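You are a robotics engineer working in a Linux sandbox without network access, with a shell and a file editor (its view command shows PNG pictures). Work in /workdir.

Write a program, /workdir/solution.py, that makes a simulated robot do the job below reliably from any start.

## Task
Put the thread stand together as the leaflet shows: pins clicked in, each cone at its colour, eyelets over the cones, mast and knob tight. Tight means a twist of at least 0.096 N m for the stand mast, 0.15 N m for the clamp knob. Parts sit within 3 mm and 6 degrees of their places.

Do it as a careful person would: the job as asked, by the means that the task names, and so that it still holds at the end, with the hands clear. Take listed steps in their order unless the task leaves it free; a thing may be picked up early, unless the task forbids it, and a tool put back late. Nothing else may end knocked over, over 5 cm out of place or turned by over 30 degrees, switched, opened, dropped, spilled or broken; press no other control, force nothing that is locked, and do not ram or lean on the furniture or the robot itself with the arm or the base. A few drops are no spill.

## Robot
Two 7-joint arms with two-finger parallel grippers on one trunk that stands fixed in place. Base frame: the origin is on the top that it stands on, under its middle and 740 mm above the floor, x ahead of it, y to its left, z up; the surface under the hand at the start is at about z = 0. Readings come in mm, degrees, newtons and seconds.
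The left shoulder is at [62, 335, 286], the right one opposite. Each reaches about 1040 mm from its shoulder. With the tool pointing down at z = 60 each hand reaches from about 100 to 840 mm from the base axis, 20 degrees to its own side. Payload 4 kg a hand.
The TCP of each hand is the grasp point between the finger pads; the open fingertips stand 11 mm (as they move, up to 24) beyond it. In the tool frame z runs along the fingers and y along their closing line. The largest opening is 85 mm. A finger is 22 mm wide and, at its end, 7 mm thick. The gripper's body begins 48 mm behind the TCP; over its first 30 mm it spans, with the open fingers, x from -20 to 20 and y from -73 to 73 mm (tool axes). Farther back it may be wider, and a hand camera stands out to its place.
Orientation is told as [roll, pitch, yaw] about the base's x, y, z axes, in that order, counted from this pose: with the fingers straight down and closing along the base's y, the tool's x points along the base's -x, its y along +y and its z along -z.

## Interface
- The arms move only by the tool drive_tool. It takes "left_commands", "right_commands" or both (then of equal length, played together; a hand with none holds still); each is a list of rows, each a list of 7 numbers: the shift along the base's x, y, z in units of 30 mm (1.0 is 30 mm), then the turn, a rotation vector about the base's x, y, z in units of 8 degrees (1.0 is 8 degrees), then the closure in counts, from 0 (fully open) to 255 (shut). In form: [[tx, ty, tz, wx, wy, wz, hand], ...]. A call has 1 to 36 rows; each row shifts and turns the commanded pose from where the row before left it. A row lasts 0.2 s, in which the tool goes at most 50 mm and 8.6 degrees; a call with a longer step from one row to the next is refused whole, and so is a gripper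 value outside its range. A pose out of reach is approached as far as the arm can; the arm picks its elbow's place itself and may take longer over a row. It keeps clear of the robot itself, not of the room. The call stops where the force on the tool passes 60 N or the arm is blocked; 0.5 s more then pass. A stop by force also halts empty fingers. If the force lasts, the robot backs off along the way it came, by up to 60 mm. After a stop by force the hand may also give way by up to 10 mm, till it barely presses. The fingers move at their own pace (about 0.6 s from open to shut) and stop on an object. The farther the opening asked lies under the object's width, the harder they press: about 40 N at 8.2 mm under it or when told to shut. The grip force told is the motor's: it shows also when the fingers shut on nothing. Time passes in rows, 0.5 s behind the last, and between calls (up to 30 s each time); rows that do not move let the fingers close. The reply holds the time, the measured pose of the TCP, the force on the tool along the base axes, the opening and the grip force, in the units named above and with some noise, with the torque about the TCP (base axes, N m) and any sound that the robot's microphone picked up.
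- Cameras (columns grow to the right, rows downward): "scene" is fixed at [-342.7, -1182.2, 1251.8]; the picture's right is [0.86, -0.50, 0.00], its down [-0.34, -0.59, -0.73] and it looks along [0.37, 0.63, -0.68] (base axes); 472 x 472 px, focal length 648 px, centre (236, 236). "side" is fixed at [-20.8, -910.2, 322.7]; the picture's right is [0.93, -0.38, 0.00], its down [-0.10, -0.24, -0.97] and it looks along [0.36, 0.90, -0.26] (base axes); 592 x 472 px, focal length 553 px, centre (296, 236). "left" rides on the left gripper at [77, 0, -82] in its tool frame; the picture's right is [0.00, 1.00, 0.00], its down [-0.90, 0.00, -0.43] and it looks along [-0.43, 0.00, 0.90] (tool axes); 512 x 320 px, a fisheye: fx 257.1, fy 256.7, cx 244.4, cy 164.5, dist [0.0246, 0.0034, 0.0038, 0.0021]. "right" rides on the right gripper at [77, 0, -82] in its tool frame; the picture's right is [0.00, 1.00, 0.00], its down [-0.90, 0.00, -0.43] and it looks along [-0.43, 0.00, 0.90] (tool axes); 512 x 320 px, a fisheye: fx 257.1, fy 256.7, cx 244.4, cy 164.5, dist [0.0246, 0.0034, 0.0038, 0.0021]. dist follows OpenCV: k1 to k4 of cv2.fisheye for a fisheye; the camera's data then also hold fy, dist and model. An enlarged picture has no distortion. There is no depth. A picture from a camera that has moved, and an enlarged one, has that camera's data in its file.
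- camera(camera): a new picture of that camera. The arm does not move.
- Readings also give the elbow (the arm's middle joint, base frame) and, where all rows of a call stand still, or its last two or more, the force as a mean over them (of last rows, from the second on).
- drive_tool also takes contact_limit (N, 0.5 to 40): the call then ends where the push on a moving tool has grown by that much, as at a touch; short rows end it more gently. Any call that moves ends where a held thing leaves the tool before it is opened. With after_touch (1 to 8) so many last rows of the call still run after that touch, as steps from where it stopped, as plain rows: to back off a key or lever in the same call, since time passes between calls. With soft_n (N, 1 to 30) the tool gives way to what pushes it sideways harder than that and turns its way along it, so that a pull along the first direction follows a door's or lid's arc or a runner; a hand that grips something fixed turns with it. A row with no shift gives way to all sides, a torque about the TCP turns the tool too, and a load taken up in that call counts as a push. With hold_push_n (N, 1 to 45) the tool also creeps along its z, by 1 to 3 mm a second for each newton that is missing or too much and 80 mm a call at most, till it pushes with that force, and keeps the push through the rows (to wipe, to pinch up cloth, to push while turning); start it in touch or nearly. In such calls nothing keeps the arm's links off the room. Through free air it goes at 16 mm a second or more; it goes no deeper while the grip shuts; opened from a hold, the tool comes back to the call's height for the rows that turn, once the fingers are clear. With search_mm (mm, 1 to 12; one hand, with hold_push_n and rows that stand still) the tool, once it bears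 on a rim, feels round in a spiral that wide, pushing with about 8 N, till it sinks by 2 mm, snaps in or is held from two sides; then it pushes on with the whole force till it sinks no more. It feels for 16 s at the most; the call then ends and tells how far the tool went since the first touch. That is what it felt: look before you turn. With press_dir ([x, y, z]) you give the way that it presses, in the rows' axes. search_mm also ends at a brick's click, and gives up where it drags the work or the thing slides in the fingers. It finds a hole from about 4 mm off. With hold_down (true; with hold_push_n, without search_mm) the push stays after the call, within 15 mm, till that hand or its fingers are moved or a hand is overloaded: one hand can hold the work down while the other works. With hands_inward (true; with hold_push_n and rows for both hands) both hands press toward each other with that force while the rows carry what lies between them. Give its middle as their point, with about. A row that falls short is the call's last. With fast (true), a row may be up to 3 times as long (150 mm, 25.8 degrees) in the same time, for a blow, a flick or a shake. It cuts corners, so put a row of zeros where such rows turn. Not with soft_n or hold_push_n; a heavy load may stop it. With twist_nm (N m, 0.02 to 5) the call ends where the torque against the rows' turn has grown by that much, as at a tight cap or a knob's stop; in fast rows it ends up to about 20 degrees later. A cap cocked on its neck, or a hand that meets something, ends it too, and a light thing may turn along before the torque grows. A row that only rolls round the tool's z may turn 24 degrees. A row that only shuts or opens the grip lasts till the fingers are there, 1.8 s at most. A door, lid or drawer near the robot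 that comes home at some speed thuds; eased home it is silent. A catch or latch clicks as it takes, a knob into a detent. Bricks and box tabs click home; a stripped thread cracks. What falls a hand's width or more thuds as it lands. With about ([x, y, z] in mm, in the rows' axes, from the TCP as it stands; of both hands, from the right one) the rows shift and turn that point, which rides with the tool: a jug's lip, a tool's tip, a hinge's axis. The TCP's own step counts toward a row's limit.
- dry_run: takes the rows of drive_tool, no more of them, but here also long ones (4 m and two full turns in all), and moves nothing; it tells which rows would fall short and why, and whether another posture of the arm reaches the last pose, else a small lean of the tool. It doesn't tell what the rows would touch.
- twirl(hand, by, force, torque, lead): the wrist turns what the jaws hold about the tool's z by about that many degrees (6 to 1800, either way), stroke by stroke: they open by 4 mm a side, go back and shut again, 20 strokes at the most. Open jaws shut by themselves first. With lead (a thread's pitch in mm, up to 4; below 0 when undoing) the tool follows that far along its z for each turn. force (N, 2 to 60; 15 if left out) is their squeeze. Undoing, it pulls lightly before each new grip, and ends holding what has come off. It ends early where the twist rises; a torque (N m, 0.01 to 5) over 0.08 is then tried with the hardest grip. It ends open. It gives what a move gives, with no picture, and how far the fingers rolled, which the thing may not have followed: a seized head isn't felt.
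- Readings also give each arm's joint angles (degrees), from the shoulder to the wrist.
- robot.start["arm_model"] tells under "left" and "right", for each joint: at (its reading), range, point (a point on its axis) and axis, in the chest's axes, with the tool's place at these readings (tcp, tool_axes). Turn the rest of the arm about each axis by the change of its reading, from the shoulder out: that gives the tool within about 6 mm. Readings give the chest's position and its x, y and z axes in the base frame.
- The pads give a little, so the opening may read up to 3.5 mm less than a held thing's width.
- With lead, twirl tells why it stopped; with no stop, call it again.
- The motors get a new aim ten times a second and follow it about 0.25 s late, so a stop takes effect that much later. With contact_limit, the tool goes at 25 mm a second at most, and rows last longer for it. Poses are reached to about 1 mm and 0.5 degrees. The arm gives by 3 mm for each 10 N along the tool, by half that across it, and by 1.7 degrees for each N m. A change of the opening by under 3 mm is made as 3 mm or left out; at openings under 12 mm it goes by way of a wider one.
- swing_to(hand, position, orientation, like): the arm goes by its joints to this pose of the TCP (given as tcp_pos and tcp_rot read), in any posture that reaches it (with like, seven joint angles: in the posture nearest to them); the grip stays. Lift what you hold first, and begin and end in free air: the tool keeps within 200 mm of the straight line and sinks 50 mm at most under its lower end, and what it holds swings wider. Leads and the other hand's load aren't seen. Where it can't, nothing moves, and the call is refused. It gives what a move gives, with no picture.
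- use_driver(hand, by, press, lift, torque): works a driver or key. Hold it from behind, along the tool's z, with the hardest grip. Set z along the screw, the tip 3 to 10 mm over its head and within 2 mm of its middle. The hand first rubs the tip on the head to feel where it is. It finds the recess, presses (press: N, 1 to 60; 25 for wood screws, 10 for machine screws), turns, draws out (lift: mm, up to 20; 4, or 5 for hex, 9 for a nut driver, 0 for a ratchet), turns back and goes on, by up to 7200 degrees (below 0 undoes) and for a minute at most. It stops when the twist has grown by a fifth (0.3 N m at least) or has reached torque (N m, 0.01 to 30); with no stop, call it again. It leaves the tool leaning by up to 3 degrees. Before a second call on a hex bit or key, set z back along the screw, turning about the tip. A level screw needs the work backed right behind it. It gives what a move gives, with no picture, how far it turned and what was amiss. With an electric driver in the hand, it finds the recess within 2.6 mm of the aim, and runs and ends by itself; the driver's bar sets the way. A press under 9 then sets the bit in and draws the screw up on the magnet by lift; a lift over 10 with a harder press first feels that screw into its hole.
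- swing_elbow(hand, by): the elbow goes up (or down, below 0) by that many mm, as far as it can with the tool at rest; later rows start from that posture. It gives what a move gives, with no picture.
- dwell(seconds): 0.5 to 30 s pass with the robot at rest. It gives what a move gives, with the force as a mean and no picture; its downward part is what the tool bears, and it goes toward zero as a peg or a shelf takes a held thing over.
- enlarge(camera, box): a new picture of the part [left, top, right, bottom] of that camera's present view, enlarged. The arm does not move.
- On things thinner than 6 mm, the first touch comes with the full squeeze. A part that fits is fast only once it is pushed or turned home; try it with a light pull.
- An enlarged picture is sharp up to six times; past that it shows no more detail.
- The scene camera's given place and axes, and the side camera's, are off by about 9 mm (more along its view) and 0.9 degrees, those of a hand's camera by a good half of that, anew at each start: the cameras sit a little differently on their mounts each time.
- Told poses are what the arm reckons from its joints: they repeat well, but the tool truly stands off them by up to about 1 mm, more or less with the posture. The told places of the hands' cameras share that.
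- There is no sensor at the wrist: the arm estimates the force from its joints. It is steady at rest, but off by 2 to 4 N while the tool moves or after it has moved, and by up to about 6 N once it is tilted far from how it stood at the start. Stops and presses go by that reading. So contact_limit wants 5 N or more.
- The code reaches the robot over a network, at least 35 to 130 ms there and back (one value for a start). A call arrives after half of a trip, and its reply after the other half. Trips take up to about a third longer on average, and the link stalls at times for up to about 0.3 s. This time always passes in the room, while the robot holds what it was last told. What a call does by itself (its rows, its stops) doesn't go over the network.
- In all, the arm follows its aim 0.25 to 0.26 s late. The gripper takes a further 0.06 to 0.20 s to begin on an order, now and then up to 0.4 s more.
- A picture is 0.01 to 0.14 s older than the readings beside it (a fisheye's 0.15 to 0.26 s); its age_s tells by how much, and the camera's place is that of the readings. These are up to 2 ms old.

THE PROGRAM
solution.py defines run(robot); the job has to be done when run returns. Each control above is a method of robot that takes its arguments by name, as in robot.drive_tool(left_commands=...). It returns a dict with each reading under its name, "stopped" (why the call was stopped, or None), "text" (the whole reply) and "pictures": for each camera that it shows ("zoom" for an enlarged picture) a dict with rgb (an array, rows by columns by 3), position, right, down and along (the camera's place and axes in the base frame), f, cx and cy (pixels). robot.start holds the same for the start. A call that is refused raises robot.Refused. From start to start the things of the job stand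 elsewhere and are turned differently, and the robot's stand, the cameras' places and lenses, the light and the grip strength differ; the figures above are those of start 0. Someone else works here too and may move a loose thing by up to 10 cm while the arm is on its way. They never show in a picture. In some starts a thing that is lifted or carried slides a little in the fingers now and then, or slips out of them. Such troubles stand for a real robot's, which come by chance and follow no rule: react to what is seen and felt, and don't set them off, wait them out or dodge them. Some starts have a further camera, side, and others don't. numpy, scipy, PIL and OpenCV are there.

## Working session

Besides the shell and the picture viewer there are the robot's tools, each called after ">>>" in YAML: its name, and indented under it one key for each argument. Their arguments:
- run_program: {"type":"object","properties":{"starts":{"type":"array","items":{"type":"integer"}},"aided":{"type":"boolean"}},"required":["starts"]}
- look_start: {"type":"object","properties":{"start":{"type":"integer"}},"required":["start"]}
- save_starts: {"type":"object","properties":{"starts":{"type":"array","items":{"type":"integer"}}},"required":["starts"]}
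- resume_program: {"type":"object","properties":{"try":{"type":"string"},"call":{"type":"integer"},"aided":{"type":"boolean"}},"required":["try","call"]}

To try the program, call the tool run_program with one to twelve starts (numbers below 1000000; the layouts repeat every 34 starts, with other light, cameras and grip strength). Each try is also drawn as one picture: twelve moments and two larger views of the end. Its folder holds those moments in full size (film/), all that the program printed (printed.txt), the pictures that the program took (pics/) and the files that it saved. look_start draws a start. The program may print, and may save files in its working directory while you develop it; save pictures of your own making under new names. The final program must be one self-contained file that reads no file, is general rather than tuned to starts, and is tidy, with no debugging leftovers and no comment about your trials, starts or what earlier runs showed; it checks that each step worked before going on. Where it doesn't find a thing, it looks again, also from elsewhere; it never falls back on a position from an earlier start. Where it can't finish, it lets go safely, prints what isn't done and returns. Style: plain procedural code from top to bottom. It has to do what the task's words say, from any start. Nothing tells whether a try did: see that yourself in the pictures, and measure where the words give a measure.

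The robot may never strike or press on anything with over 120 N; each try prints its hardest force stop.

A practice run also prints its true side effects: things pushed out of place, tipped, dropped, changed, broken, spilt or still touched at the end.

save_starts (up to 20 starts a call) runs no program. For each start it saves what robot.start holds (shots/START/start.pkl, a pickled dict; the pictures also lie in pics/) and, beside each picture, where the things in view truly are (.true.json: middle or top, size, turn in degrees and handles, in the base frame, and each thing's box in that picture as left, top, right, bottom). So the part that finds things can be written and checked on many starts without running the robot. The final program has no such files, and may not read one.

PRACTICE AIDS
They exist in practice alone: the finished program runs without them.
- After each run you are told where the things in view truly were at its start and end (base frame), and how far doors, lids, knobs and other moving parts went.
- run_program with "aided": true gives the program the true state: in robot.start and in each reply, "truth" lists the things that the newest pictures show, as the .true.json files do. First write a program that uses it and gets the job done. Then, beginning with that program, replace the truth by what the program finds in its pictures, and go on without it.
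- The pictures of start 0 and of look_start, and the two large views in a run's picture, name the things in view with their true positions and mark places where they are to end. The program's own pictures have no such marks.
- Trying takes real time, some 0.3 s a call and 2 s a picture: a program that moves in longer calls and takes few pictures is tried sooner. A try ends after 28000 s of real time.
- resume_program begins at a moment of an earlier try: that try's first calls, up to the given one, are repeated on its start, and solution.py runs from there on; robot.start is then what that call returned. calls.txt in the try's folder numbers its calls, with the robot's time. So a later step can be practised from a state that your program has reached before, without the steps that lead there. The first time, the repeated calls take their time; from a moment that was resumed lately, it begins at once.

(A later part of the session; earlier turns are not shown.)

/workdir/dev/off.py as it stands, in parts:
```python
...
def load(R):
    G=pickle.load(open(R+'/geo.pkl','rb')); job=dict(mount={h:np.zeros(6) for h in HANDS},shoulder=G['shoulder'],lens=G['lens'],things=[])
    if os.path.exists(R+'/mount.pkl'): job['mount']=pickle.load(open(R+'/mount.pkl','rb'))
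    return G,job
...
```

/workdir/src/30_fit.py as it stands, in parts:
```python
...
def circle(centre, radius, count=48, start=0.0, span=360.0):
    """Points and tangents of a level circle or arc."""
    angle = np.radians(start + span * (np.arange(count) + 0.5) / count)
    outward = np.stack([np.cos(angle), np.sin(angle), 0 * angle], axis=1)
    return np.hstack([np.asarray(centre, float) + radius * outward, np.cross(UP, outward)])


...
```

```bash
cd /workdir && cat src/35_shapes* src/40_calibrate* src/45_table*
```

```text
def base_edges():
    edges = [line([-152, y, 20], [152, y, 20], 5) for y in (-44, 72)]
    edges += [line([x, -31, 20], [x, 59, 20], 4) for x in (-165, 165)]
    edges += [circle([x, y, 20], 13, 6, start, 90)
              for x, y, start in ((152, 59, 0), (-152, 59, 90), (-152, -31, 180), (152, -31, 270))]
    for x in SEATS:
        edges += [circle([x, 0, 20], 4.5, 32), line([x - 15, -33, 20], [x + 15, -33, 20], 2)]
        edges += [line([x + side, -34, 20], [x + side, -43, 20], 1.5) for side in (-16, 16)]
    return np.vstack(edges)


def bar_edges():
    """The guide bar's top edges, about the hub's axis."""
    edges = [circle([0, 0, 9.7], 3.4, 32), circle([0, 0, 9.7], 13, 40, -55, 290)]
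    for side in (-1, 1):
        edges += [line([7 * side, -36, 9.7], [7 * side, -13, 9.7], 2),
                  line([9 * side, -37.7, 9.7], [128 * side, -37.7, 9.7], 5),
                  line([0, -47.8, 9.7], [28 * side, -47.8, 9.7], 4),
                  line([52 * side, -47.8, 9.7], [108 * side, -47.8, 9.7], 5)]
    for x in SEATS:
        edges += [circle([x, -56, 8], 8.5, 28, 120, 300), circle([x, -56, 8], 3.5, 20)]
    return np.vstack(edges)


def frame_edges(corners, spacing):
    return np.vstack([line(a, b, spacing) for a, b in zip(corners, corners[1:] + corners[:1])])


def box_points(low, high, spacing=8.0):
    steps = [np.linspace(a, b, 1 + math.ceil((b - a) / spacing)) for a, b in zip(low, high)]
    return np.stack(np.meshgrid(*steps), axis=-1).reshape(-1, 3)


def ring(radius, height, count=12):
    return circle([0, 0, height], radius, count)[:, :3]


def turned_part(profile, rings, patches=()):
    """A part made by turning a profile of (radius, height) pairs about its upright axis."""
    radii, heights = np.array(profile, float).T
    levels = np.linspace(heights[0], heights[-1], 2 + int(heights[-1] / 8))
    solid = [ring(r, z, 4 + int(0.7 * r)) for r, z in zip(np.interp(levels, heights, radii), levels)]
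    solid.append(ring(radii[-1] / 2, heights[-1], 6))
    box = ([-radii.max(), -radii.max(), 0], [radii.max(), radii.max(), heights[-1]])
    return {"profile": profile, "rings": rings, "patches": patches, "solid": np.vstack(solid), "boxes": [box]}


def boxy_part(edges, boxes, patches):
    return {"edges": edges, "patches": patches, "solid": np.vstack([box_points(*box) for box in boxes]), "boxes": boxes}


def leaning(points):
    """Points on the leaflet's easel, given as if it stood upright."""
    return points + 0.6 * points[:, 2:] * [0, 1, 0]


def thread_cone(colour):
    return turned_part([(27, 0), (27.3, 8), (20.4, 92), (12.4, 98.5), (11.8, 108)], [(11.8, 108), (7.4, 108)],
                       [(colour, ring(14, 20)), (colour, ring(12, 50)), ("wood", ring(38, 0))])


SEATS = (-120.0, -40.0, 40.0, 120.0)
COLOURS = ("red", "green", "yellow", "blue")
RACK_PINS = (0.0, 45.0, 90.0, 135.0)
RACK_MAST = 195.0
SHAPES = {
    "base": boxy_part(base_edges(), [([-165, -44, 12], [165, 72, 20]), ([-4, 52, 20], [4, 60, 34])],
                      [("white", box_points([-150, -20, 20], [150, 60, 20], 40)),
                       ("wood", frame_edges([[-177, -56, 0], [177, -56, 0], [177, 84, 0], [-177, 84, 0]], 25)[:, :3]),
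                       ("coloured", np.vstack([box_points([x - 8, -38, 20], [x + 8, -38, 20]) for x in SEATS]))]),
    "leaflet": {"edges": frame_edges([[-219, 2, 3], [219, 2, 3], [219, 153, 255], [-219, 153, 255]], 8),
                "solid": np.vstack([leaning(box_points([-219, 0, 0], [219, 0, 255], 10)),
                                    box_points([-215, 20, 4], [215, 200, 4], 15), box_points([-130, 170, 0], [130, 170, 240], 20)]),
                "patches": [("white", leaning(box_points([-205, 0, 20], [205, 0, 20], 30))),
                            ("white", leaning(box_points([-205, 0, 240], [205, 0, 240], 30))),
                            ("air", leaning(box_points([-205, 0, 280], [205, 0, 280], 30))),
                            ("air", leaning(np.array([[x, 0, z] for x in (-235, 235) for z in (20, 50, 240)]))),
                            ("wood", box_points([-205, -16, 0], [205, -16, 0], 30))]},
    "rack": boxy_part(np.vstack([frame_edges([[-25, -20, 30], [225, -20, 30], [225, 20, 30], [-25, 20, 30]], 4)]),
                      [([-25, -20, 0], [225, 20, 30]), ([-50, -12, 0], [250, 12, 5])],
                      [("rack", box_points([-15, -11, 30], [215, 11, 30], 22)),
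                       ("wood", box_points([-15, -32, 0], [215, 32, 0], 64)),
                       ("dark", np.array([[RACK_MAST, 0, 184]])), ("grey", np.array([[-37, 0, 0], [237, 0, 0]]))]),
    "bar": boxy_part(bar_edges(), [([-130, -65, 2], [130, -38, 10]), ([-13, -38, 2], [13, 13, 10])],
                     [("dark", box_points([-120, -43, 9], [120, -43, 9], 20)), ("dark", box_points([0, -30, 9], [0, 6, 9])),
                      ("wood", np.array([[x, y, 0] for x in (-90, -70, -22, 22, 70, 90) for y in (-58, -27)]))]),
    "pad": turned_part([(28.9, 0), (28.9, 8), (27.9, 9)], [(4.5, 9)],
                       [("dark", ring(12, 9)), ("dark", ring(23, 9)), ("wood", ring(37, 0))]),
    "knob": turned_part([(12.8, 0), (12.8, 16.5)], [], [("dark", ring(7, 9)), ("wood", ring(21, 0))]),
    "insert": turned_part([(17, 0), (17, 12), (12.5, 40), (9, 44)], [(4.5, 44)],
                          [("white", ring(9, 20)), ("white", ring(6, 30)), ("wood", ring(26, 0))]),
    "pin": turned_part([(3, 0), (4, 1), (4, 99), (3, 100)], [(3, 100)]),
    "stud": turned_part([(4, 0), (4, 13), (3, 14)], [(3, 14)]),
    "mast": turned_part([(8, 0), (8, 160), (8.35, 160.1), (8.35, 196), (8, 196.1), (8, 200), (3, 200.1), (3, 221), (2.1, 222)],
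                        [(8.35, 160.1), (8.35, 196), (8, 200), (2.1, 222)]),
    **{colour + " cone": thread_cone(colour) for colour in COLOURS},
}
ON_TABLE = np.eye(6)[[0, 1]]
TURNING_ON_TABLE = np.eye(6)[[0, 1, 5]]


def fit_mount(job, hand, pictures, base):
    """Correct how the hand's camera sits, so that all its pictures agree on one base.

    Gives that base and the mean miss of its outline in pixels."""
    shape, sights = SHAPES["base"], []
    for picture in pictures:
        pose, share = refine_pose(job, [picture], shape, base, TURNING_ON_TABLE)
        if share < 0.8:
            along = np.r_[picture["along"], 0, 0, 0]
            for width, count in ((24.0, 13), (6.0, 9)):
                shifts, turns = np.linspace(-width, width, count), np.linspace(-width, width, 5) / 6.0
                pose = search_pose(job, [picture], shape, base if width > 6 else pose, np.vstack([TURNING_ON_TABLE, along]),
                                   [shifts, shifts, turns, 6.0 * turns])
        pose, share = refine_pose(job, [picture], shape, pose, np.eye(6), reach=4.0)
        camera = camera_of(picture, job["mount"][hand])
        points = visible_edges(picture, camera, shape, pose, ())[::4, :3]
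        if share > 0.5:
            sights.append((picture, points, project(camera, out_of(pose, points))))
    if not sights:
        return base, np.inf

    def misses(values):
        pose = nudged(base, values[6:] @ TURNING_ON_TABLE)
        found = [project(camera_of(picture, values[:6]), out_of(pose, points)) - pixels for picture, points, pixels in sights]
        return np.concatenate([np.vstack(found).ravel(), values[:6] / [3.0, 3.0, 6.0, 0.3, 0.3, 0.3]])

    fit = least_squares(misses, np.r_[job["mount"][hand], 0, 0, 0], loss="soft_l1")
    job["mount"][hand] = fit.x[:6]
    return nudged(base, fit.x[6:] @ TURNING_ON_TABLE), np.abs(fit.fun[:-6]).mean() * len(pictures) / len(sights)


def ramp(values, start, end):
    return np.clip((values - start) / (end - start), 0.0, 1.0)


def tints(picture):
    """Per pixel, compared with the wooden top: how much redder, bluer and brighter it is, as logarithms."""
    logs = np.log(cv2.GaussianBlur(picture["rgb"].astype(np.float32), (0, 0), 0.8) + 6.0)
    redder, bluer, brighter = logs[..., 0] - logs[..., 1], logs[..., 2] - logs[..., 1], logs[..., 1]
    wood = np.abs(redder - bluer - np.percentile(redder - bluer, 90)) < 0.15
    redder, bluer, brighter = (v - np.median(v[wood]) for v in (redder, bluer, brighter))
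    wood = ((np.abs(redder) < 0.08) & (np.abs(bluer) < 0.08) & (brighter > -0.9)).astype(np.float32)
    total, weight = (cv2.GaussianBlur(cv2.resize(v, None, fx=0.125, fy=0.125, interpolation=cv2.INTER_AREA), (0, 0), 4.0)
                     for v in (wood * brighter, wood))
    return redder, bluer, brighter - cv2.resize(total / (weight + 1e-4), wood.shape[::-1])


def materials(picture):
    """For each kind of surface, how much each pixel looks like it."""
    redder, bluer, brighter = tints(picture)
    maps = {"red": ramp(redder, 0.3, 0.55), "green": ramp(-redder, 0.25, 0.4) * ramp(bluer, 0.25, 0.1),
            "yellow": ramp(-bluer, 0.2, 0.35) * ramp(redder, -0.25, -0.1), "blue": ramp(bluer, 0.45, 0.6)}
    maps["coloured"] = np.max(list(maps.values()), axis=0)
    maps["grey"] = np.maximum(ramp(bluer - redder, 0.1, 0.28), ramp(brighter, -0.8, -1.2)) * (1.0 - maps["coloured"])
    maps["white"] = maps["grey"] * ramp(brighter, -0.35, -0.1)
    maps["dark"] = maps["grey"] * ramp(brighter, -0.15, -0.35)
    maps["wood"] = 1.0 - np.maximum(maps["grey"], maps["coloured"])
    maps["rack"] = maps["wood"] * ramp(redder - bluer - 0.3 * brighter, 0.05, 0.16)
    return maps


def table_view(job, pictures, low, high):
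    """What the pictures show of a stretch of the table, ready to be laid onto a grid at any height."""
    x, y = np.meshgrid(np.arange(low[0], high[0], CELL), np.arange(low[1], high[1], CELL), indexing="ij")
    sights = []
    for picture in pictures:
        camera = camera_of(picture, job["mount"][picture["hand"]])
        fingers = np.vstack([box_points(*box, 2.5) for box in gripper_boxes(picture["opening"])[:7]])
        clear = np.ones(picture["rgb"].shape[:2], np.float32)
        for u, v in np.unique((project(camera, out_of(picture["tool"], fingers)) / 4).astype(int), axis=0).tolist():
            cv2.circle(clear, (4 * u + 2, 4 * v + 2), 9, 0.0, -1)
        clear[[0, -1]] = clear[:, [0, -1]] = 0.0
        sights.append({"camera": camera, "clear": clear, "maps": materials(picture), "pixels": {}})
    return {"pictures": pictures, "grid": np.stack([x, y, 0.0 * x], axis=-1), "sights": sights, "layers": {}}


def layer(view, material, height):
    """Over the grid: how far the pictures agree on the material at that height. One sight of wood shows it is empty."""
    if (material, height) not in view["layers"]:
        seen = []
        for sight in view["sights"]:
            if height not in sight["pixels"]:
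                sight["pixels"][height] = project(sight["camera"], view["grid"] + height * UP).astype(np.float32)
            maps = [sight["maps"].get(material, 0.0 * sight["clear"]), sight["maps"]["wood"], np.ones_like(sight["clear"])]
            seen.append(sample(np.dstack(maps) * sight["clear"][..., None], sight["pixels"][height]))
        like, wood, count = np.sum(seen, axis=0).transpose(2, 0, 1)
        if material == "wood":
            share = np.max(seen, axis=0)[..., 1]
        elif material == "air":
            share = np.maximum(np.max(seen, axis=0)[..., 1], 1.0 - layer(view, "white", height))
        else:
            share = like / (0.7 * like + (0.7 if material == "rack" else 2.0) * np.abs(wood - like * (material == "rack"))
                            + 0.3 * count + 0.2)
        view["layers"][material, height] = share
    return view["layers"][material, height]


def match(view, shape, yaw):
    """Over the grid: how well the shape's patches of material are met with the shape standing there."""
    rows, columns = view["grid"].shape[:2]
    score = np.ones((rows, columns), np.float32)
    for material, points in shape["patches"]:
        total = np.zeros_like(score)
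        for x, y, z in points @ turn([0, 0, yaw]).T:
            i, j = round(x / CELL), round(y / CELL)
            if abs(i) < rows and abs(j) < columns:
                shifted = layer(view, material, round(z))[max(i, 0):rows + min(i, 0), max(j, 0):columns + min(j, 0)]
                total[max(-i, 0):rows - max(i, 0), max(-j, 0):columns - max(j, 0)] += shifted
        score *= 0.05 + total / len(points)
    return score ** (1.0 / len(shape["patches"]))


def spot(job, view, kind, taken):
    """The best place for a thing of this kind, away from the points already taken. Gives its pose and score."""
    shape, grid = SHAPES[kind], view["grid"]
    free = np.ones(grid.shape[:2], np.uint8)
    for i, j in np.unique(np.round((taken[taken[:, 2] < 60, :2] - grid[0, 0, :2]) / CELL).astype(int), axis=0).tolist():
        cv2.circle(free, (j, i), 3, 0, -1)
    best = (-1.0, None)
    for yaw in [0.0] if "profile" in shape else np.arange(-180.0, 180.0, 3.0):
        score = match(view, shape, yaw) * free
        cell = np.unravel_index(score.argmax(), score.shape)
        if score[cell] > best[0]:
            best = (float(score[cell]), (grid[cell], turn([0, 0, yaw])))
    return best[1], best[0]


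CELL = 4.0
```

```bash
cd /workdir && cat dev/harness0.py dev/harness1.py dev/harness2.py dev/c1.py dev/off.py dev/t4.py; cat dev/build.sh; ls shots | head -50; ls shots/0 shots/0/pics
```

```text
import sys,pickle,time
A=np.array
def mkjob(robot):
    sys.stdout=open('log.txt','w',buffering=1)
    st=robot.start
    return dict(robot=robot,now=st,aim={h:None for h in HANDS},closure={h:0.0 for h in HANDS},mount={h:np.zeros(6) for h in HANDS},
        shoulder={h:A([*st['arm_model'][h]['point'][0][:2],st['arm_model'][h]['point'][1][2]])+st['chest position'] for h in HANDS})
def show(job,h,tag=''):
    r=job['now']; extra=[l for l in r['text'].split('\n') if not l.startswith(('left_','right_','chest','t:','left joints','right joints'))]
    print(tag,'t',r['t'],r[h+'_tcp_pos'],r[h+'_tcp_rot'],'F',r[h+'_force'],'Mz',r[h+'_moment'][2],'op',r[h+'_opening'],r[h+'_gripper_force'],'q',[int(x) for x in r[h+'_joint angles']],str(extra or '')[:330])
def go(job,h,p,R,still=2):
    return drive(job,h,arc(job,h,aimed_pose(job,h),(A(p,float),R)),still=still)
def tr(job,name): return [t for t in job['robot'].start['truth'] if t['name']==name]
def untwist(job):
    for h in HANDS:
        p,R=tool_pose(job,h); drive(job,h,[(A([p[0],p[1],430.]),R)])
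    for h in HANDS:
        p,R=tool_pose(job,h); q7=job['now'][h+'_joint angles'][6]; sg=np.sign(job['robot'].start['arm_model'][h]['axis'][6][2])
        drive(job,h,[(p,turn([0,0,-sg*q7*k/4])@R) for k in (1,2,3)]); show(job,h,'untw')
        try: call(job,'swing_elbow',hand=h,by=300); show(job,h,'elb')
        except job['robot'].Refused as e: print('refused',e)
        go(job,h,*from_polar(job,h,0,300,480,0,0,0)); show(job,h,'park')
def mk2(robot):
    job=mkjob(robot); job['mount']={'left':A([-3.065,0.146,-20.737,0.498,0.255,0.127]),'right':A([-1.049,0.29,-4.728,-0.599,0.089,-0.215])}
    for h in HANDS: job['closure'][h]=float(np.interp(robot.start[h+'_opening'],[0,25.2,85.2],[255,180,0]))
    job['lens']={h:take_picture(job,h) for h in HANDS}
    np.set_printoptions(suppress=True,precision=2,linewidth=200)
    return job
N=[0]
def dump(job,pic,shape,pose,tag,screens=()):
    cam=camera_of(pic,job['mount'][pic['hand']]); e=visible_edges(pic,cam,shape,pose,screens); im=pic['rgb'].copy()
    for u,v in project(cam,out_of(pose,e[:,:3])): cv2.circle(im,(int(round(u*8)),int(round(v*8))),6,(0,255,0),-1,cv2.LINE_AA,3)
    N[0]+=1; cv2.imwrite(f'o{N[0]:03d}_{tag}.jpg',im[...,::-1])
def up(x,y,z=0,yaw=0): return (A([x,y,z],float),turn([0,0,yaw]))
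def find(job,h,kind,pose,rng=4,screens=(),zs=None,shape=None):
    sh=shape or SHAPES[kind]
    if 'profile' in sh:
        P=A(sh['profile'],float); pts=out_of(pose,A([[0,0,z] for z in (zs or (P[0,1],P[-1,1]))])); m=P[:,0].max()+rng+8
    else: pts=out_of(pose,sh['edges'][:,:3]); m=15
    pic=take_picture(job,h,pts,m); fr=ON_TABLE if 'profile' in sh else TURNING_ON_TABLE
    g=np.linspace(-rng,rng,21); p2=search_pose(job,[pic],sh,pose,fr,[g,g]+([np.linspace(-2,2,9)] if len(fr)==3 else []),screens)
    p2,s=refine_pose(job,[pic],sh,p2,fr,screens,1.0); print('find',kind,p2[0],round(heading(p2[1][:,0]),2),'d',p2[0]-pose[0],'share',round(s,2)); dump(job,pic,sh,p2,kind,screens)
    return p2
def inhand(job,h,kind,rel,free=(0,2,4)):
    sh=SHAPES[kind]; T=tool_pose(job,h); pose=(out_of(T,rel[0]),T[1]@rel[1])
    if 'profile' in sh: P=A(sh['profile'],float); pts=out_of(pose,A([[0,0,0],[0,0,P[-1,1]]])); m=P[:,0].max()+8
    else: pts=out_of(pose,sh['edges'][:,:3]); m=15
    pic=take_picture(job,h,pts,m); T=pic['tool']; x,y,z=T[1].T; o=np.zeros(3)
    fr=A([np.r_[x,o],np.r_[y,o],np.r_[z,o],np.r_[np.cross(x,pose[0]-T[0])*np.pi/180,x],np.r_[np.cross(y,pose[0]-T[0])*np.pi/180,y]])
    p2,s=refine_pose(job,[pic],sh,pose,fr,(),1.5); r2=(into(T,p2[0]),T[1].T@p2[1])
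    print('inhand',kind,'prior',rel[0],rel[1][:,2],'fit',r2[0],'tilt',np.degrees(r2[1][:2,2]),'share',round(s,2)); dump(job,pic,sh,p2,'held_'+kind)
    return r2
def lin(job,h,p=None,dz=0,still=0,R=None,**k):
    a=aimed_pose(job,h); p=a[0]+[0,0,dz] if p is None else A(p,float)
    r=drive(job,h,[(p,a[1] if R is None else R)],still=still,**k); return r
def relative(job,h,pose):
    T=tool_pose(job,h); return (into(T,pose[0]),T[1].T@pose[1])
TOP={"edges":circle([0,0,0],3,32)}
def ring(job,h,r,p,tag,rng=3,m=16):
    sh={"edges":circle([0,0,0],r,32)}; pose=up(*p); pic=take_picture(job,h,pose[0],m); g=np.linspace(-rng,rng,31)
    p2=search_pose(job,[pic],sh,pose,ON_TABLE,[g,g]); p2,s=refine_pose(job,[pic],sh,p2,ON_TABLE,(),0.5)
    print('ring',tag,p2[0],'d',p2[0]-pose[0],'share',round(s,2)); dump(job,pic,sh,p2,tag); return p2[0]
def settle(job,h,p):
    lin(job,h,p,still=2)
    for k in range(3):
        e=p-tool_pose(job,h)[0]; print('  err',e)
        if np.hypot(*e[:2])<0.25: break
        lin(job,h,aimed_pose(job,h)[0]+e*[1,1,0],still=2)
def wrist_ok(job,h,pose):
    w=pose[0]-309.5*pose[1][:,2]; return 255<np.linalg.norm(w-job['shoulder'][h])<715
def run(robot):
    t0=time.time(); job=mkjob(robot); job['lens']={h:dict(robot.start['pictures'][h],tool=tool_pose(job,h)) for h in HANDS}
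    truth=list(robot.start['truth']); untwist(job); D=[]
    def keep(tag,*a):
        p=take_picture(job,h,*a); p['tag']=tag; p['q']=job['now'][h+'_joint angles']; D.append(p)
    for h in HANDS:
        s=1 if h=='left' else -1
        for x,y,pit in ((360,330,0),(600,330,20),(560,60,20),(260,40,0)):
            q=polar(job,h,A([x,s*y,430.]),DOWN); go(job,h,*from_polar(job,h,q[0],q[1],430,0,pit,0)); show(job,h,'survey'); keep('survey')
        go(job,h,*from_polar(job,h,0,300,480,0,0,0))
    t=[t for t in truth if t['name']=='stand base'][0]; c=A([*t['centre'][:2],20.]); ax=turn([0,0,t['yaw']])[:,0]
    for h in HANDS:
        b=heading(c-job['shoulder'][h])
        for off,tw,dist,pit in ((0,0,300,0),(70,-80,260,0),(-70,-80,150,0),(0,0,130,0),(0,0,190,-22),(70,80,150,0),(-70,80,260,0),(0,0,280,15)):
            R=tool_axes(b+180+tw,pit); P=c+off*ax; p=P-R[:,2]*dist
            if not wrist_ok(job,h,(p,R)): print('skip'); continue
            go(job,h,p,R); show(job,h,'cal'); keep('base',P+A([-60*ax,60*ax]),70)
        go(job,h,*from_polar(job,h,0,300,480,0,0,0))
    t1=time.time(); r=robot.dry_run(left_commands=[[3,-3,-5,0,0,5,0],[-9,4,-9,0,0,0,0]]); print(r, time.time()-t1)
    t1=time.time(); r=robot.dry_run(left_commands=[[3,-3,-2,0,0,1,0]]); print(r, time.time()-t1)
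    pickle.dump(dict(D=D,truth=truth,shoulder=job['shoulder'],lens=job['lens']),open('geo.pkl','wb')); print('real',time.time()-t0)
import glob,pickle,time,sys,os
for f in sorted(glob.glob('/workdir/src/*.py')): exec(compile(open(f).read(),f,'exec'))
A=np.array; np.set_printoptions(suppress=True,precision=2,linewidth=200)
def up(x,y,z=0,yaw=0): return (A([x,y,z],float),turn([0,0,yaw]))
RUNS=sorted(glob.glob('/workdir/runs/019_*'))
def load(R):
    G=pickle.load(open(R+'/geo.pkl','rb')); job=dict(mount={h:np.zeros(6) for h in HANDS},shoulder=G['shoulder'],lens=G['lens'],things=[])
    if os.path.exists(R+'/mount.pkl'): job['mount']=pickle.load(open(R+'/mount.pkl','rb'))
    return G,job
def tbase(G):
    t=[t for t in G['truth'] if t['name']=='stand base'][0]; R=turn([0,0,t['yaw']]); return (A([*t['centre'][:2],0])-14*R[:,1],R)
def overlay(job,pic,shape,pose,im=None,col=(0,255,0)):
    cam=camera_of(pic,job['mount'][pic['hand']]); e=visible_edges(pic,cam,shape,pose,()); im=pic['rgb'].copy() if im is None else im
    for u,v in project(cam,out_of(pose,e[:,:3])): cv2.circle(im,(int(round(u*8)),int(round(v*8))),5,col,-1,cv2.LINE_AA,3)
    return im
def mont(ims,cols,path='/workdir/tmp/m.png',scale=1):
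    ims=[np.dstack([i]*3) if i.ndim==2 else i for i in ims]; ims=[np.clip(i*255,0,255).astype(np.uint8) if i.dtype!=np.uint8 else i for i in ims]
    ims+=[ims[0]*0]*(-len(ims)%cols); M=np.vstack([np.hstack(ims[k:k+cols]) for k in range(0,len(ims),cols)])
    cv2.imwrite(path,cv2.resize(M,None,fx=scale,fy=scale,interpolation=cv2.INTER_AREA)[...,::-1])
exec(open('/workdir/dev/off.py').read())
NAME={'pad':'felt pad','insert':'cone insert','bar':'guide bar','base':'stand base'}
ims=[]
for R in RUNS:
    G,job=load(R); P=[p for p in G['D'] if p['tag']=='survey']; t0=time.time(); out=[]
    j0=dict(job,mount={h:np.zeros(6) for h in HANDS}); v0=table_view(j0,P,(-200,-720),(940,720)); b,s=spot(j0,v0,'base',np.zeros((0,3))); T=tbase(G)
    print(R[-7:],'uncal base',(b[0]-T[0])[:2],round(wrap(heading(b[1][:,0])-heading(T[1][:,0])),1),round(s,2),round(time.time()-t0,1))
    v=table_view(job,P,(-200,-720),(940,720)); taken=np.vstack([ring(r,0,40)+c for r in (15,30,45) for c in ([0,0,0],[60,330,0],[60,-330,0])]); found=[]
    for kind,n in (('base',1),('leaflet',1),('rack',1),('bar',1),*[(c+' cone',1) for c in COLOURS],('pad',4),('insert',4),('knob',1)):
        sc=[]
        for k in range(n):
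            pose,s=spot(job,v,kind,taken); sh=SHAPES[kind]; fr=ON_TABLE if 'profile' in sh else TURNING_ON_TABLE
            p2,share=refine_pose(job,P,sh,pose,fr,reach=6); found.append((kind,p2)); taken=np.vstack([taken,out_of(p2,sh['solid'])])
            c=out_of(p2,A({'bar':[0,-25.75,0],'base':[0,14,0]}.get(kind,[0,0,0.]))); TT=[A(t['centre']) for t in G['truth'] if t['name']==NAME.get(kind,'thread cone' if 'cone' in kind else 'spool pin' if kind=='rack' else '')]
            e=min([np.linalg.norm((c-t)[:2]) for t in TT],default=-1); sc.append(f'{s:.2f}/{share:.2f}/{e:.0f}')
        out.append(f"{kind[:4]} {' '.join(sc)} [{spot(job,v,kind,taken)[1]:.2f}]")
    print('   ',' | '.join(out),round(time.time()-t0,1))
    for i in (2,7):
        im=P[i]['rgb'].copy()
        for kind,p in found: overlay(job,P[i],SHAPES[kind],p,im)
        ims.append(im)
mont(ims,4)
0
1
10
11
12
13
14
15
16
17
18
19
2
20
21
22
23
24
25
26
27
28
29
3
30
31
32
33
4
5
6
7
8
9
shots/0:
pics
start.pkl

shots/0/pics:
000_left.json
000_left.png
000_left.true.json
000_right.json
000_right.png
000_right.true.json
000_scene.json
000_scene.png
000_scene.true.json
000_side.json
000_side.png
000_side.true.jsoncat: dev/build.sh: No such file or directory
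```

```bash
cd /workdir && cat dev/e7.py dev/e8.py dev/e11.py dev/e13.py
```

```text
TOP={"edges":circle([0,0,0],3,32)}
def ring(job,h,r,p,tag,rng=3,m=16):
    sh={"edges":circle([0,0,0],r,32)}; pose=up(*p); pic=take_picture(job,h,pose[0],m); g=np.linspace(-rng,rng,31)
    p2=search_pose(job,[pic],sh,pose,ON_TABLE,[g,g]); p2,s=refine_pose(job,[pic],sh,p2,ON_TABLE,(),0.5)
    print('ring',tag,p2[0],'d',p2[0]-pose[0],'share',round(s,2)); dump(job,pic,sh,p2,tag); return p2[0]
def settle(job,h,p):
    lin(job,h,p,still=2)
    for k in range(3):
        e=p-tool_pose(job,h)[0]; print('  err',e)
        if np.hypot(*e[:2])<0.25: break
        lin(job,h,aimed_pose(job,h)[0]+e*[1,1,0],still=2)
def run(robot):
    job=mk2(robot); h='right'; base=up(320.96,80.31,0,-90)
    lin(job,h,dz=30); go(job,h,[354,-183,95],tool_axes(200)); set_opening(job,h,72)
    pad=find(job,h,'pad',up(354,-183),4)
    lin(job,h,pad[0]+[0,0,22]); show(job,h,'at pad'); set_opening(job,h,52); show(job,h,'closed'); rel=relative(job,h,up(*pad[0][:2],9)); print(rel[0])
    lin(job,h,dz=30,step=10); show(job,h,'lift');  lin(job,h,dz=130)
    hole=out_of(base,A([120,0,20.]))
    go(job,h,hole+[0,0,190],tool_axes(230))
    top=ring(job,h,3,hole+[0,0,85],'pintop'); T=tool_pose(job,h); c=ring(job,h,4.5,out_of(T,rel[0]),'padhole'); r=into(T,c); print('in tool',r); R=aimed_pose(job,h)[1]
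    take_picture(job,h,c,45)
    settle(job,h,top+[0,0,13]-T[1]@r); show(job,h,'above')
    r=lin(job,h,dz=-18,step=2,contact_limit=6); show(job,h,'down')
    if r['stopped']:
        drive(job,h,[],still=4,hold_push_n=6,search_mm=4); show(job,h,'search')
    lin(job,h,[*aimed_pose(job,h)[0][:2],62],step=5,contact_limit=8); show(job,h,'down2')
    set_opening(job,h,66); show(job,h,'rel'); lin(job,h,dz=100,still=2)
    p=take_picture(job,h,hole,45); ps=search_pose(job,[p],SHAPES['pad'],up(hole[0],hole[1],20),np.eye(6)[[2]],[np.arange(-4,30,0.3)]); print('pad z',ps[0]); dump(job,p,SHAPES['pad'],ps,'seated')
    go(job,h,[300,-250,300],tool_axes(200)); go(job,h,*from_polar(job,h,0,300,450,0,0,0))
    h='left'; go(job,h,[196,123,300],tool_axes(120)); go(job,h,[196,123,140],tool_axes(120)); set_opening(job,h,55)
    ins=find(job,h,'insert',up(196,123),4)
    lin(job,h,ins[0]+[0,0,30]); show(job,h,'at ins'); set_opening(job,h,0); show(job,h,'closed'); rel=relative(job,h,ins)
    lin(job,h,dz=30,step=10); show(job,h,'lift'); r2=inhand(job,h,'insert',rel); lin(job,h,dz=130)
    go(job,h,hole+[0,0,190],tool_axes(90))
    top=ring(job,h,3,hole+[0,0,85],'pintop'); T=tool_pose(job,h); c=ring(job,h,4.5,out_of(T,out_of(rel,A([0,0,44.]))),'inshole'); print('in tool',into(T,c))
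    r2=inhand(job,h,'insert',r2); R=aimed_pose(job,h)[1]
    settle(job,h,top+[0,0,4]-T[1]@r2[0]); show(job,h,'above')
    r=lin(job,h,dz=-18,step=2,contact_limit=6); show(job,h,'down')
    if r['stopped']:
        drive(job,h,[],still=4,hold_push_n=6,search_mm=4); show(job,h,'search')
    lin(job,h,[*aimed_pose(job,h)[0][:2],62],step=5,contact_limit=8); show(job,h,'down2')
    set_opening(job,h,50); show(job,h,'rel'); lin(job,h,dz=120,still=2)
    p=take_picture(job,h,hole+[0,0,30],45); ps=search_pose(job,[p],SHAPES['insert'],up(hole[0],hole[1],29),np.eye(6)[[2]],[np.arange(-4,30,0.3)]); print('ins z',ps[0]); dump(job,p,SHAPES['insert'],ps,'seated')
    go(job,h,[476,302,200],tool_axes(90)); set_opening(job,h,66)
    cone=find(job,h,'cone',up(476,303),4)
    lin(job,h,cone[0]+[0,0,98]); show(job,h,'at cone'); set_opening(job,h,0); show(job,h,'closed'); rel=relative(job,h,cone)
    lin(job,h,dz=30,step=10); show(job,h,'lift'); r2=inhand(job,h,'cone',rel); lin(job,h,dz=110)
    go(job,h,hole+[0,0,220],tool_axes(90)); r2=inhand(job,h,'cone',r2); R=aimed_pose(job,h)[1]; take_picture(job,h)
    settle(job,h,top+[0,0,4]-R@r2[0]); show(job,h,'above')
    lin(job,h,dz=-90,step=4,contact_limit=8); show(job,h,'down'); print('cone z',out_of(tool_pose(job,h),r2[0]))
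    set_opening(job,h,60); show(job,h,'rel'); lin(job,h,dz=90,still=2)
    p=take_picture(job,h,hole+[0,0,60],65); ps=search_pose(job,[p],SHAPES['cone'],up(hole[0],hole[1],29),np.eye(6)[[2]],[np.arange(-4,30,0.3)]); print('cone z',ps[0]); dump(job,p,SHAPES['cone'],ps,'seated')
    go(job,h,*from_polar(job,h,10,300,450,0,0,0))
def run(robot):
    job=mk2(robot); h='left'; base=up(320.96,80.31,0,-90); hole=out_of(base,A([120,0,20.])); stud=out_of(base,A([0,56,20.]))
    go(job,h,[280,294,200],tool_axes(20)); set_opening(job,h,50)
    go(job,h,[204,188,200],tool_axes(130));go(job,h,[204,188,140],tool_axes(130))
    ins=find(job,h,'insert',up(204,189),4)
    lin(job,h,ins[0]+[0,0,30]); show(job,h,'at ins'); set_opening(job,h,0); show(job,h,'closed'); rel=relative(job,h,ins)
    lin(job,h,dz=30,step=10); show(job,h,'lift'); r2=inhand(job,h,'insert',rel); lin(job,h,dz=130)
    go(job,h,hole+[0,0,190],tool_axes(90))
    top=ring(job,h,3,hole+[0,0,85],'pintop'); T=tool_pose(job,h); c=ring(job,h,4.5,out_of(T,out_of(rel,A([0,0,44.]))),'inshole'); print('in tool',into(T,c))
    r2=inhand(job,h,'insert',r2); R=aimed_pose(job,h)[1]
    settle(job,h,top+[0,0,4]-T[1]@r2[0]); show(job,h,'above')
    r=lin(job,h,dz=-18,step=2,contact_limit=6); show(job,h,'down')
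    if r['stopped']:
        drive(job,h,[],still=4,hold_push_n=6,search_mm=4); show(job,h,'search')
    lin(job,h,[*aimed_pose(job,h)[0][:2],62],step=5,contact_limit=8); show(job,h,'down2')
    set_opening(job,h,50); show(job,h,'rel'); lin(job,h,dz=120,still=2)
    p=take_picture(job,h,hole+[0,0,30],45); ps=search_pose(job,[p],SHAPES['insert'],up(hole[0],hole[1],29),np.eye(6)[[2]],[np.arange(-4,30,0.3)]); print('ins z',ps[0]); dump(job,p,SHAPES['insert'],ps,'seated')
    go(job,h,[476,302,200],tool_axes(90)); set_opening(job,h,66)
    cone=find(job,h,'cone',up(476,303),4)
    lin(job,h,cone[0]+[0,0,98]); show(job,h,'at cone'); set_opening(job,h,0); show(job,h,'closed'); rel=relative(job,h,cone)
    lin(job,h,dz=30,step=10); show(job,h,'lift'); r2=inhand(job,h,'cone',rel); lin(job,h,dz=110)
    go(job,h,hole+[0,0,220],tool_axes(90)); r2=inhand(job,h,'cone',r2); R=aimed_pose(job,h)[1]
    settle(job,h,top+[0,0,4]-R@r2[0]); show(job,h,'above')
    lin(job,h,dz=-90,step=4,contact_limit=8); show(job,h,'down'); print('cone z',out_of(tool_pose(job,h),r2[0]))
    set_opening(job,h,60); show(job,h,'rel'); lin(job,h,dz=90,still=2)
    go(job,h,*from_polar(job,h,10,300,450,0,0,0))
    h='right'; go(job,h,[495,-305,300],tool_axes(180)); set_opening(job,h,40)
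    mast=find(job,h,'mast',up(495,-304.5,6),3,zs=(150,222))
    lin(job,h,mast[0]+[0,0,182]); show(job,h,'at mast'); set_opening(job,h,0); show(job,h,'closed'); rel=relative(job,h,mast)
    lin(job,h,dz=40,step=10); show(job,h,'lift'); r2=inhand(job,h,'mast',rel); lin(job,h,dz=130)
    go(job,h,stud+[0,0,340],tool_axes(230)); lin(job,h,stud+[0,0,250],still=2)
    s=find(job,h,'stud',up(*stud),3); t=ring(job,h,3,stud+[0,0,14],'studtop'); r2=inhand(job,h,'mast',rel)
    T=tool_pose(job,h); b=out_of(T,r2[0]); dump(job,take_picture(job,h,b,22),SHAPES['mast'],(b,T[1]@r2[1]),'mastfoot')
    settle(job,h,t+[0,0,3]-T[1]@r2[0]); show(job,h,'above'); take_picture(job,h,t,22)
    lin(job,h,dz=-18,step=1.5,contact_limit=6); show(job,h,'down'); print('foot',out_of(tool_pose(job,h),r2[0])); take_picture(job,h,t,22)
def run(robot):
    job=mk2(robot); h='right'; base=up(320.96,80.31,0,-90); stud=out_of(base,A([0,56,20.]))
    lin(job,h,dz=110); go(job,h,*from_polar(job,h,-10,300,400,0,0,0))
    h='left'; bar=up(470+25.75,108+1.3,0,-87); go(job,h,[470,108,300],tool_axes(183)); go(job,h,[470,108,150],tool_axes(183)); set_opening(job,h,40)
    bar=find(job,h,'bar',bar,4); R=tool_axes(heading(bar[1][:,1])+180)
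    lin(job,h,out_of(bar,A([0,-24.3,50])),R=R,still=2); c=ring(job,h,3.4,bar[0]+[0,0,9.7],'hub')
    lin(job,h,out_of(bar,A([0,-24.3,26])),R=R,still=2); show(job,h,'at bar'); set_opening(job,h,0); show(job,h,'closed'); rel=relative(job,h,bar)
    lin(job,h,dz=30,step=10); show(job,h,'lift'); r2=inhand(job,h,'bar',rel); lin(job,h,dz=280)
    go(job,h,stud+[-24,0,330],tool_axes(180)); 
    base=find(job,h,'base',base,3); stud=out_of(base,A([0,56,20.]))
    m=find(job,h,'mast',up(*stud),3,zs=(150,222)); t=ring(job,h,2.3,stud+[0,0,222],'masttop')
    T=tool_pose(job,h); c=ring(job,h,3.4,out_of(T,out_of(rel,A([0,0,9.7]))),'hubheld'); r=into(T,c); print('hub in tool',r,out_of(rel,A([0,0,9.7])))
    r2=inhand(job,h,'bar',r2); print('bar yaw in tool',heading(r2[1][:,0]),heading(rel[1][:,0]))
    R=turn([0,0,wrap(heading(base[1][:,0])-heading((T[1]@r2[1])[:,0]))])@aimed_pose(job,h)[1]; lin(job,h,R=R)
    settle(job,h,t+[0,0,13]-R@r); show(job,h,'above'); take_picture(job,h,t,22)
    r_=lin(job,h,dz=-30,step=2,contact_limit=6); show(job,h,'down'); print('hub top',out_of(tool_pose(job,h),r)); take_picture(job,h,t,22)
    set_opening(job,h,30); lin(job,h,dz=90,still=2); 
    b=find(job,h,'bar',up(*stud[:2],220,-90),3)
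    go(job,h,*from_polar(job,h,10,300,450,0,0,0))
    h='right'; go(job,h,[374,-400,150],tool_axes(180)); set_opening(job,h,50); k=find(job,h,'knob',up(374,-400),30); k=find(job,h,'knob',k,3)
    lin(job,h,k[0]+[0,0,28]); show(job,h,'at knob'); set_opening(job,h,0); show(job,h,'closed'); rel=relative(job,h,k)
    lin(job,h,dz=30,step=10); show(job,h,'lift'); r2=inhand(job,h,'knob',rel); lin(job,h,dz=280)
    go(job,h,stud+[0,0,320],tool_axes(230)); t=ring(job,h,2.3,stud+[0,0,222],'masttop'); r2=inhand(job,h,'knob',rel); T=tool_pose(job,h)
    settle(job,h,t+[0,0,3]-T[1]@r2[0]); show(job,h,'above')
    lin(job,h,dz=-18,step=1.5,contact_limit=6); show(job,h,'down'); print('foot',out_of(tool_pose(job,h),r2[0])); take_picture(job,h,t,32)
def run(robot):
    job=mk2(robot); h='right'; job['closure'][h]=255; base=up(320.96,80.31,0,-90); stud=out_of(base,A([0,56,20.]))
    drive(job,h,[],still=4,hold_push_n=6,search_mm=4); show(job,h,'search')
    g='left'; base=up(321.5,81.3,0,-90); R=tool_axes(270,-50); print(R)
    tip=out_of(base,A([-88,56-37.7-6,216.])); P=tip-R[:,2]*18
    set_opening(job,g,34)
    go(job,g,P-R[:,2]*70+[0,0,40],R); show(job,g,'near'); base=find(job,g,'base',base,3); take_picture(job,g)
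    tip=out_of(base,A([-88,56-37.7-6,216.])); P=tip-R[:,2]*18
    lin(job,g,P-R[:,2]*50); lin(job,g,P,step=5,contact_limit=8); show(job,g,'in'); set_opening(job,g,12); show(job,g,'fork'); take_picture(job,g); call(job,'camera',camera='scene')
    for k in range(3):
        r=call(job,'twirl',hand=h,by=1080,force=20,torque=0.22,lead=1.0); show(job,h,'twirl'); show(job,g,'fork'); print([(t['centre'],t['yaw'],t['tilt']) for t in call(job,'camera',camera='scene')['truth'] if 'bar' in t['name']])
        take_picture(job,g)
        if 'stopped' in r['text']: break
    set_opening(job,g,34); lin(job,g,P-R[:,2]*90); go(job,g,*from_polar(job,g,10,300,450,0,0,0))
    set_opening(job,h,45); lin(job,h,dz=80); go(job,h,stud+[-30,0,340],tool_axes(180)); b=find(job,h,'bar',up(*stud[:2],220,-90),3); base=find(job,h,'base',base,3)
```

View /workdir/start0/pics/000_scene.png

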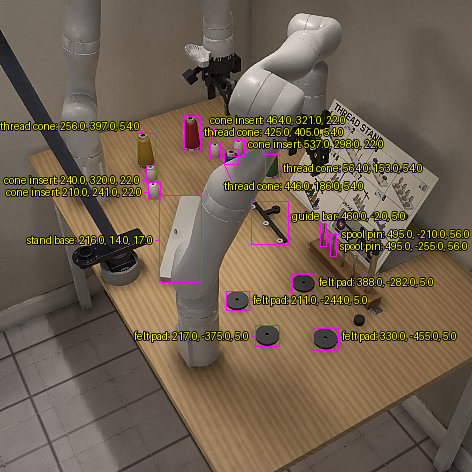

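```bash
cd /workdir && cat > dev/lay.py <<'E'
import json,glob,numpy as np,cv2
def layout(s):
    T={}
    for f in glob.glob(f'/workdir/shots/{s}/pics/*.true.json'):
        d=json.load(open(f)); d=d if isinstance(d,list) else d.get('things',d)
        for t in d: T[(t['name'],tuple(np.round(t['centre'][:2])))]=t
    return list(T.values())
if __name__=='__main__':
    print(json.load(open('/workdir/shots/0/pics/000_scene.true.json')).__repr__()[:1500])
    ims=[]
    for s in range(34):
        im=np.full((250,330,3),255,np.uint8); P=lambda p:(int(165-p[1]/4.4),int(215-p[0]/4.4))
        for y in (330,-330): cv2.circle(im,P((60,y)),11,(0,0,0),1); cv2.circle(im,P((60,y)),54,(200,200,200),1)
        for t in layout(s):
            c=np.array(t['centre'][:2]); n=t['name']; a=np.radians(t['yaw']); R=np.array([[np.cos(a),-np.sin(a)],[np.sin(a),np.cos(a)]])
            if n in('stand base','guide bar'):
                w,h=t['size'][:2]; pts=[P(c+R@[i*w/2,j*h/2]) for i,j in((1,1),(1,-1),(-1,-1),(-1,1))]; cv2.polylines(im,[np.array(pts)],True,(0,0,0) if n[0]=='g' else (200,0,0),1)
                if n[0]=='s': cv2.circle(im,P(c+R@[0,42]),2,(0,0,255),-1)
            else: cv2.circle(im,P(c),int(max(2,t['size'][0]/8.8)),{'felt pad':(90,90,90),'thread cone':(0,0,220),'cone insert':(0,160,0)}.get(n,(255,0,255)),-1)
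        cv2.putText(im,str(s),(5,15),0,0.5,(0,0,0)); cv2.rectangle(im,(0,0),(329,249),(0,0,0)); ims.append(im)
    ims+=[ims[0]*0]*2
    cv2.imwrite('/workdir/tmp/lay.png',np.vstack([np.hstack(ims[k:k+6]) for k in range(0,36,6)]))
E
python3 dev/lay.py; ls /workdir /workdir/tmp | head -80
```

```text
{'time_s': 0.0, 'things': [{'name': 'stand base', 'centre': [216.0, 14.0, 17.0], 'size': [330.0, 116.0, 34.0], 'yaw': 52.0, 'tilt': 0, 'foot_top_z': [0.0, 34.0], 'box': [159, 195, 201, 282]}, {'name': 'felt pad', 'centre': [388.0, -282.0, 5.0], 'size': [58.0, 58.0, 9.0], 'yaw': -48.0, 'tilt': 0, 'foot_top_z': [0.0, 9.0], 'box': [292, 274, 315, 293]}, {'name': 'cone insert', 'centre': [240.0, 320.0, 22.0], 'size': [34.0, 34.0, 44.0], 'yaw': 89.0, 'tilt': 0, 'foot_top_z': [0.0, 44.0], 'box': [146, 165, 157, 182]}, {'name': 'thread cone', 'centre': [425.0, 405.0, 54.0], 'size': [56.0, 56.0, 108.0], 'yaw': -7.0, 'tilt': 0, 'foot_top_z': [0.0, 108.0], 'box': [184, 116, 200, 151]}, {'name': 'felt pad', 'centre': [217.0, -375.0, 5.0], 'size': [58.0, 58.0, 9.0], 'yaw': -36.0, 'tilt': 0, 'foot_top_z': [0.0, 9.0], 'box': [255, 325, 279, 346]}, {'name': 'cone insert', 'centre': [210.0, 241.0, 22.0], 'size': [34.0, 34.0, 44.0], 'yaw': -120.0, 'tilt': 0, 'foot_top_z': [0.0, 44.0], 'box': [148, 182, 160, 199]}, {'name': 'thread cone', 'centre': [564.0, 153.0, 54.0], 'size': [56.0, 56.0, 108.0], 'yaw': 84.0, 'tilt': 0, 'foot_top_z': [0.0, 108.0], 'box': [265, 154, 279, 179]}, {'name': 'felt pad', 'centre': [211.0, -244.0, 5.0], 'size': [58.0, 58.0, 9.0], 'yaw': -50.0, 'tilt': 0, 'foot_top_z': [0.0, 9.0], 'box': [226, 291, 249, 310]}, {'name': 'cone insert', 'centre': [464.0, 321.0, 22.0], 'size': [34.0, 34.0, 44.0], 'yaw': 19.0, 'tilt': 0, 'foot_top_z': [0.0, 44.0], 'box': [210, 143, 220,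 1
/workdir:
dev
pics
runs
shots
solution.py
src
start0
tmp

/workdir/tmp:
all_scene.png
all_scene2.png
all_side.png
cal2_left.npy
cal2_right.npy
lay.png
leaf.png
m.png
m2.png
mount2_left.npy
mount2_right.npy
s5.png
```

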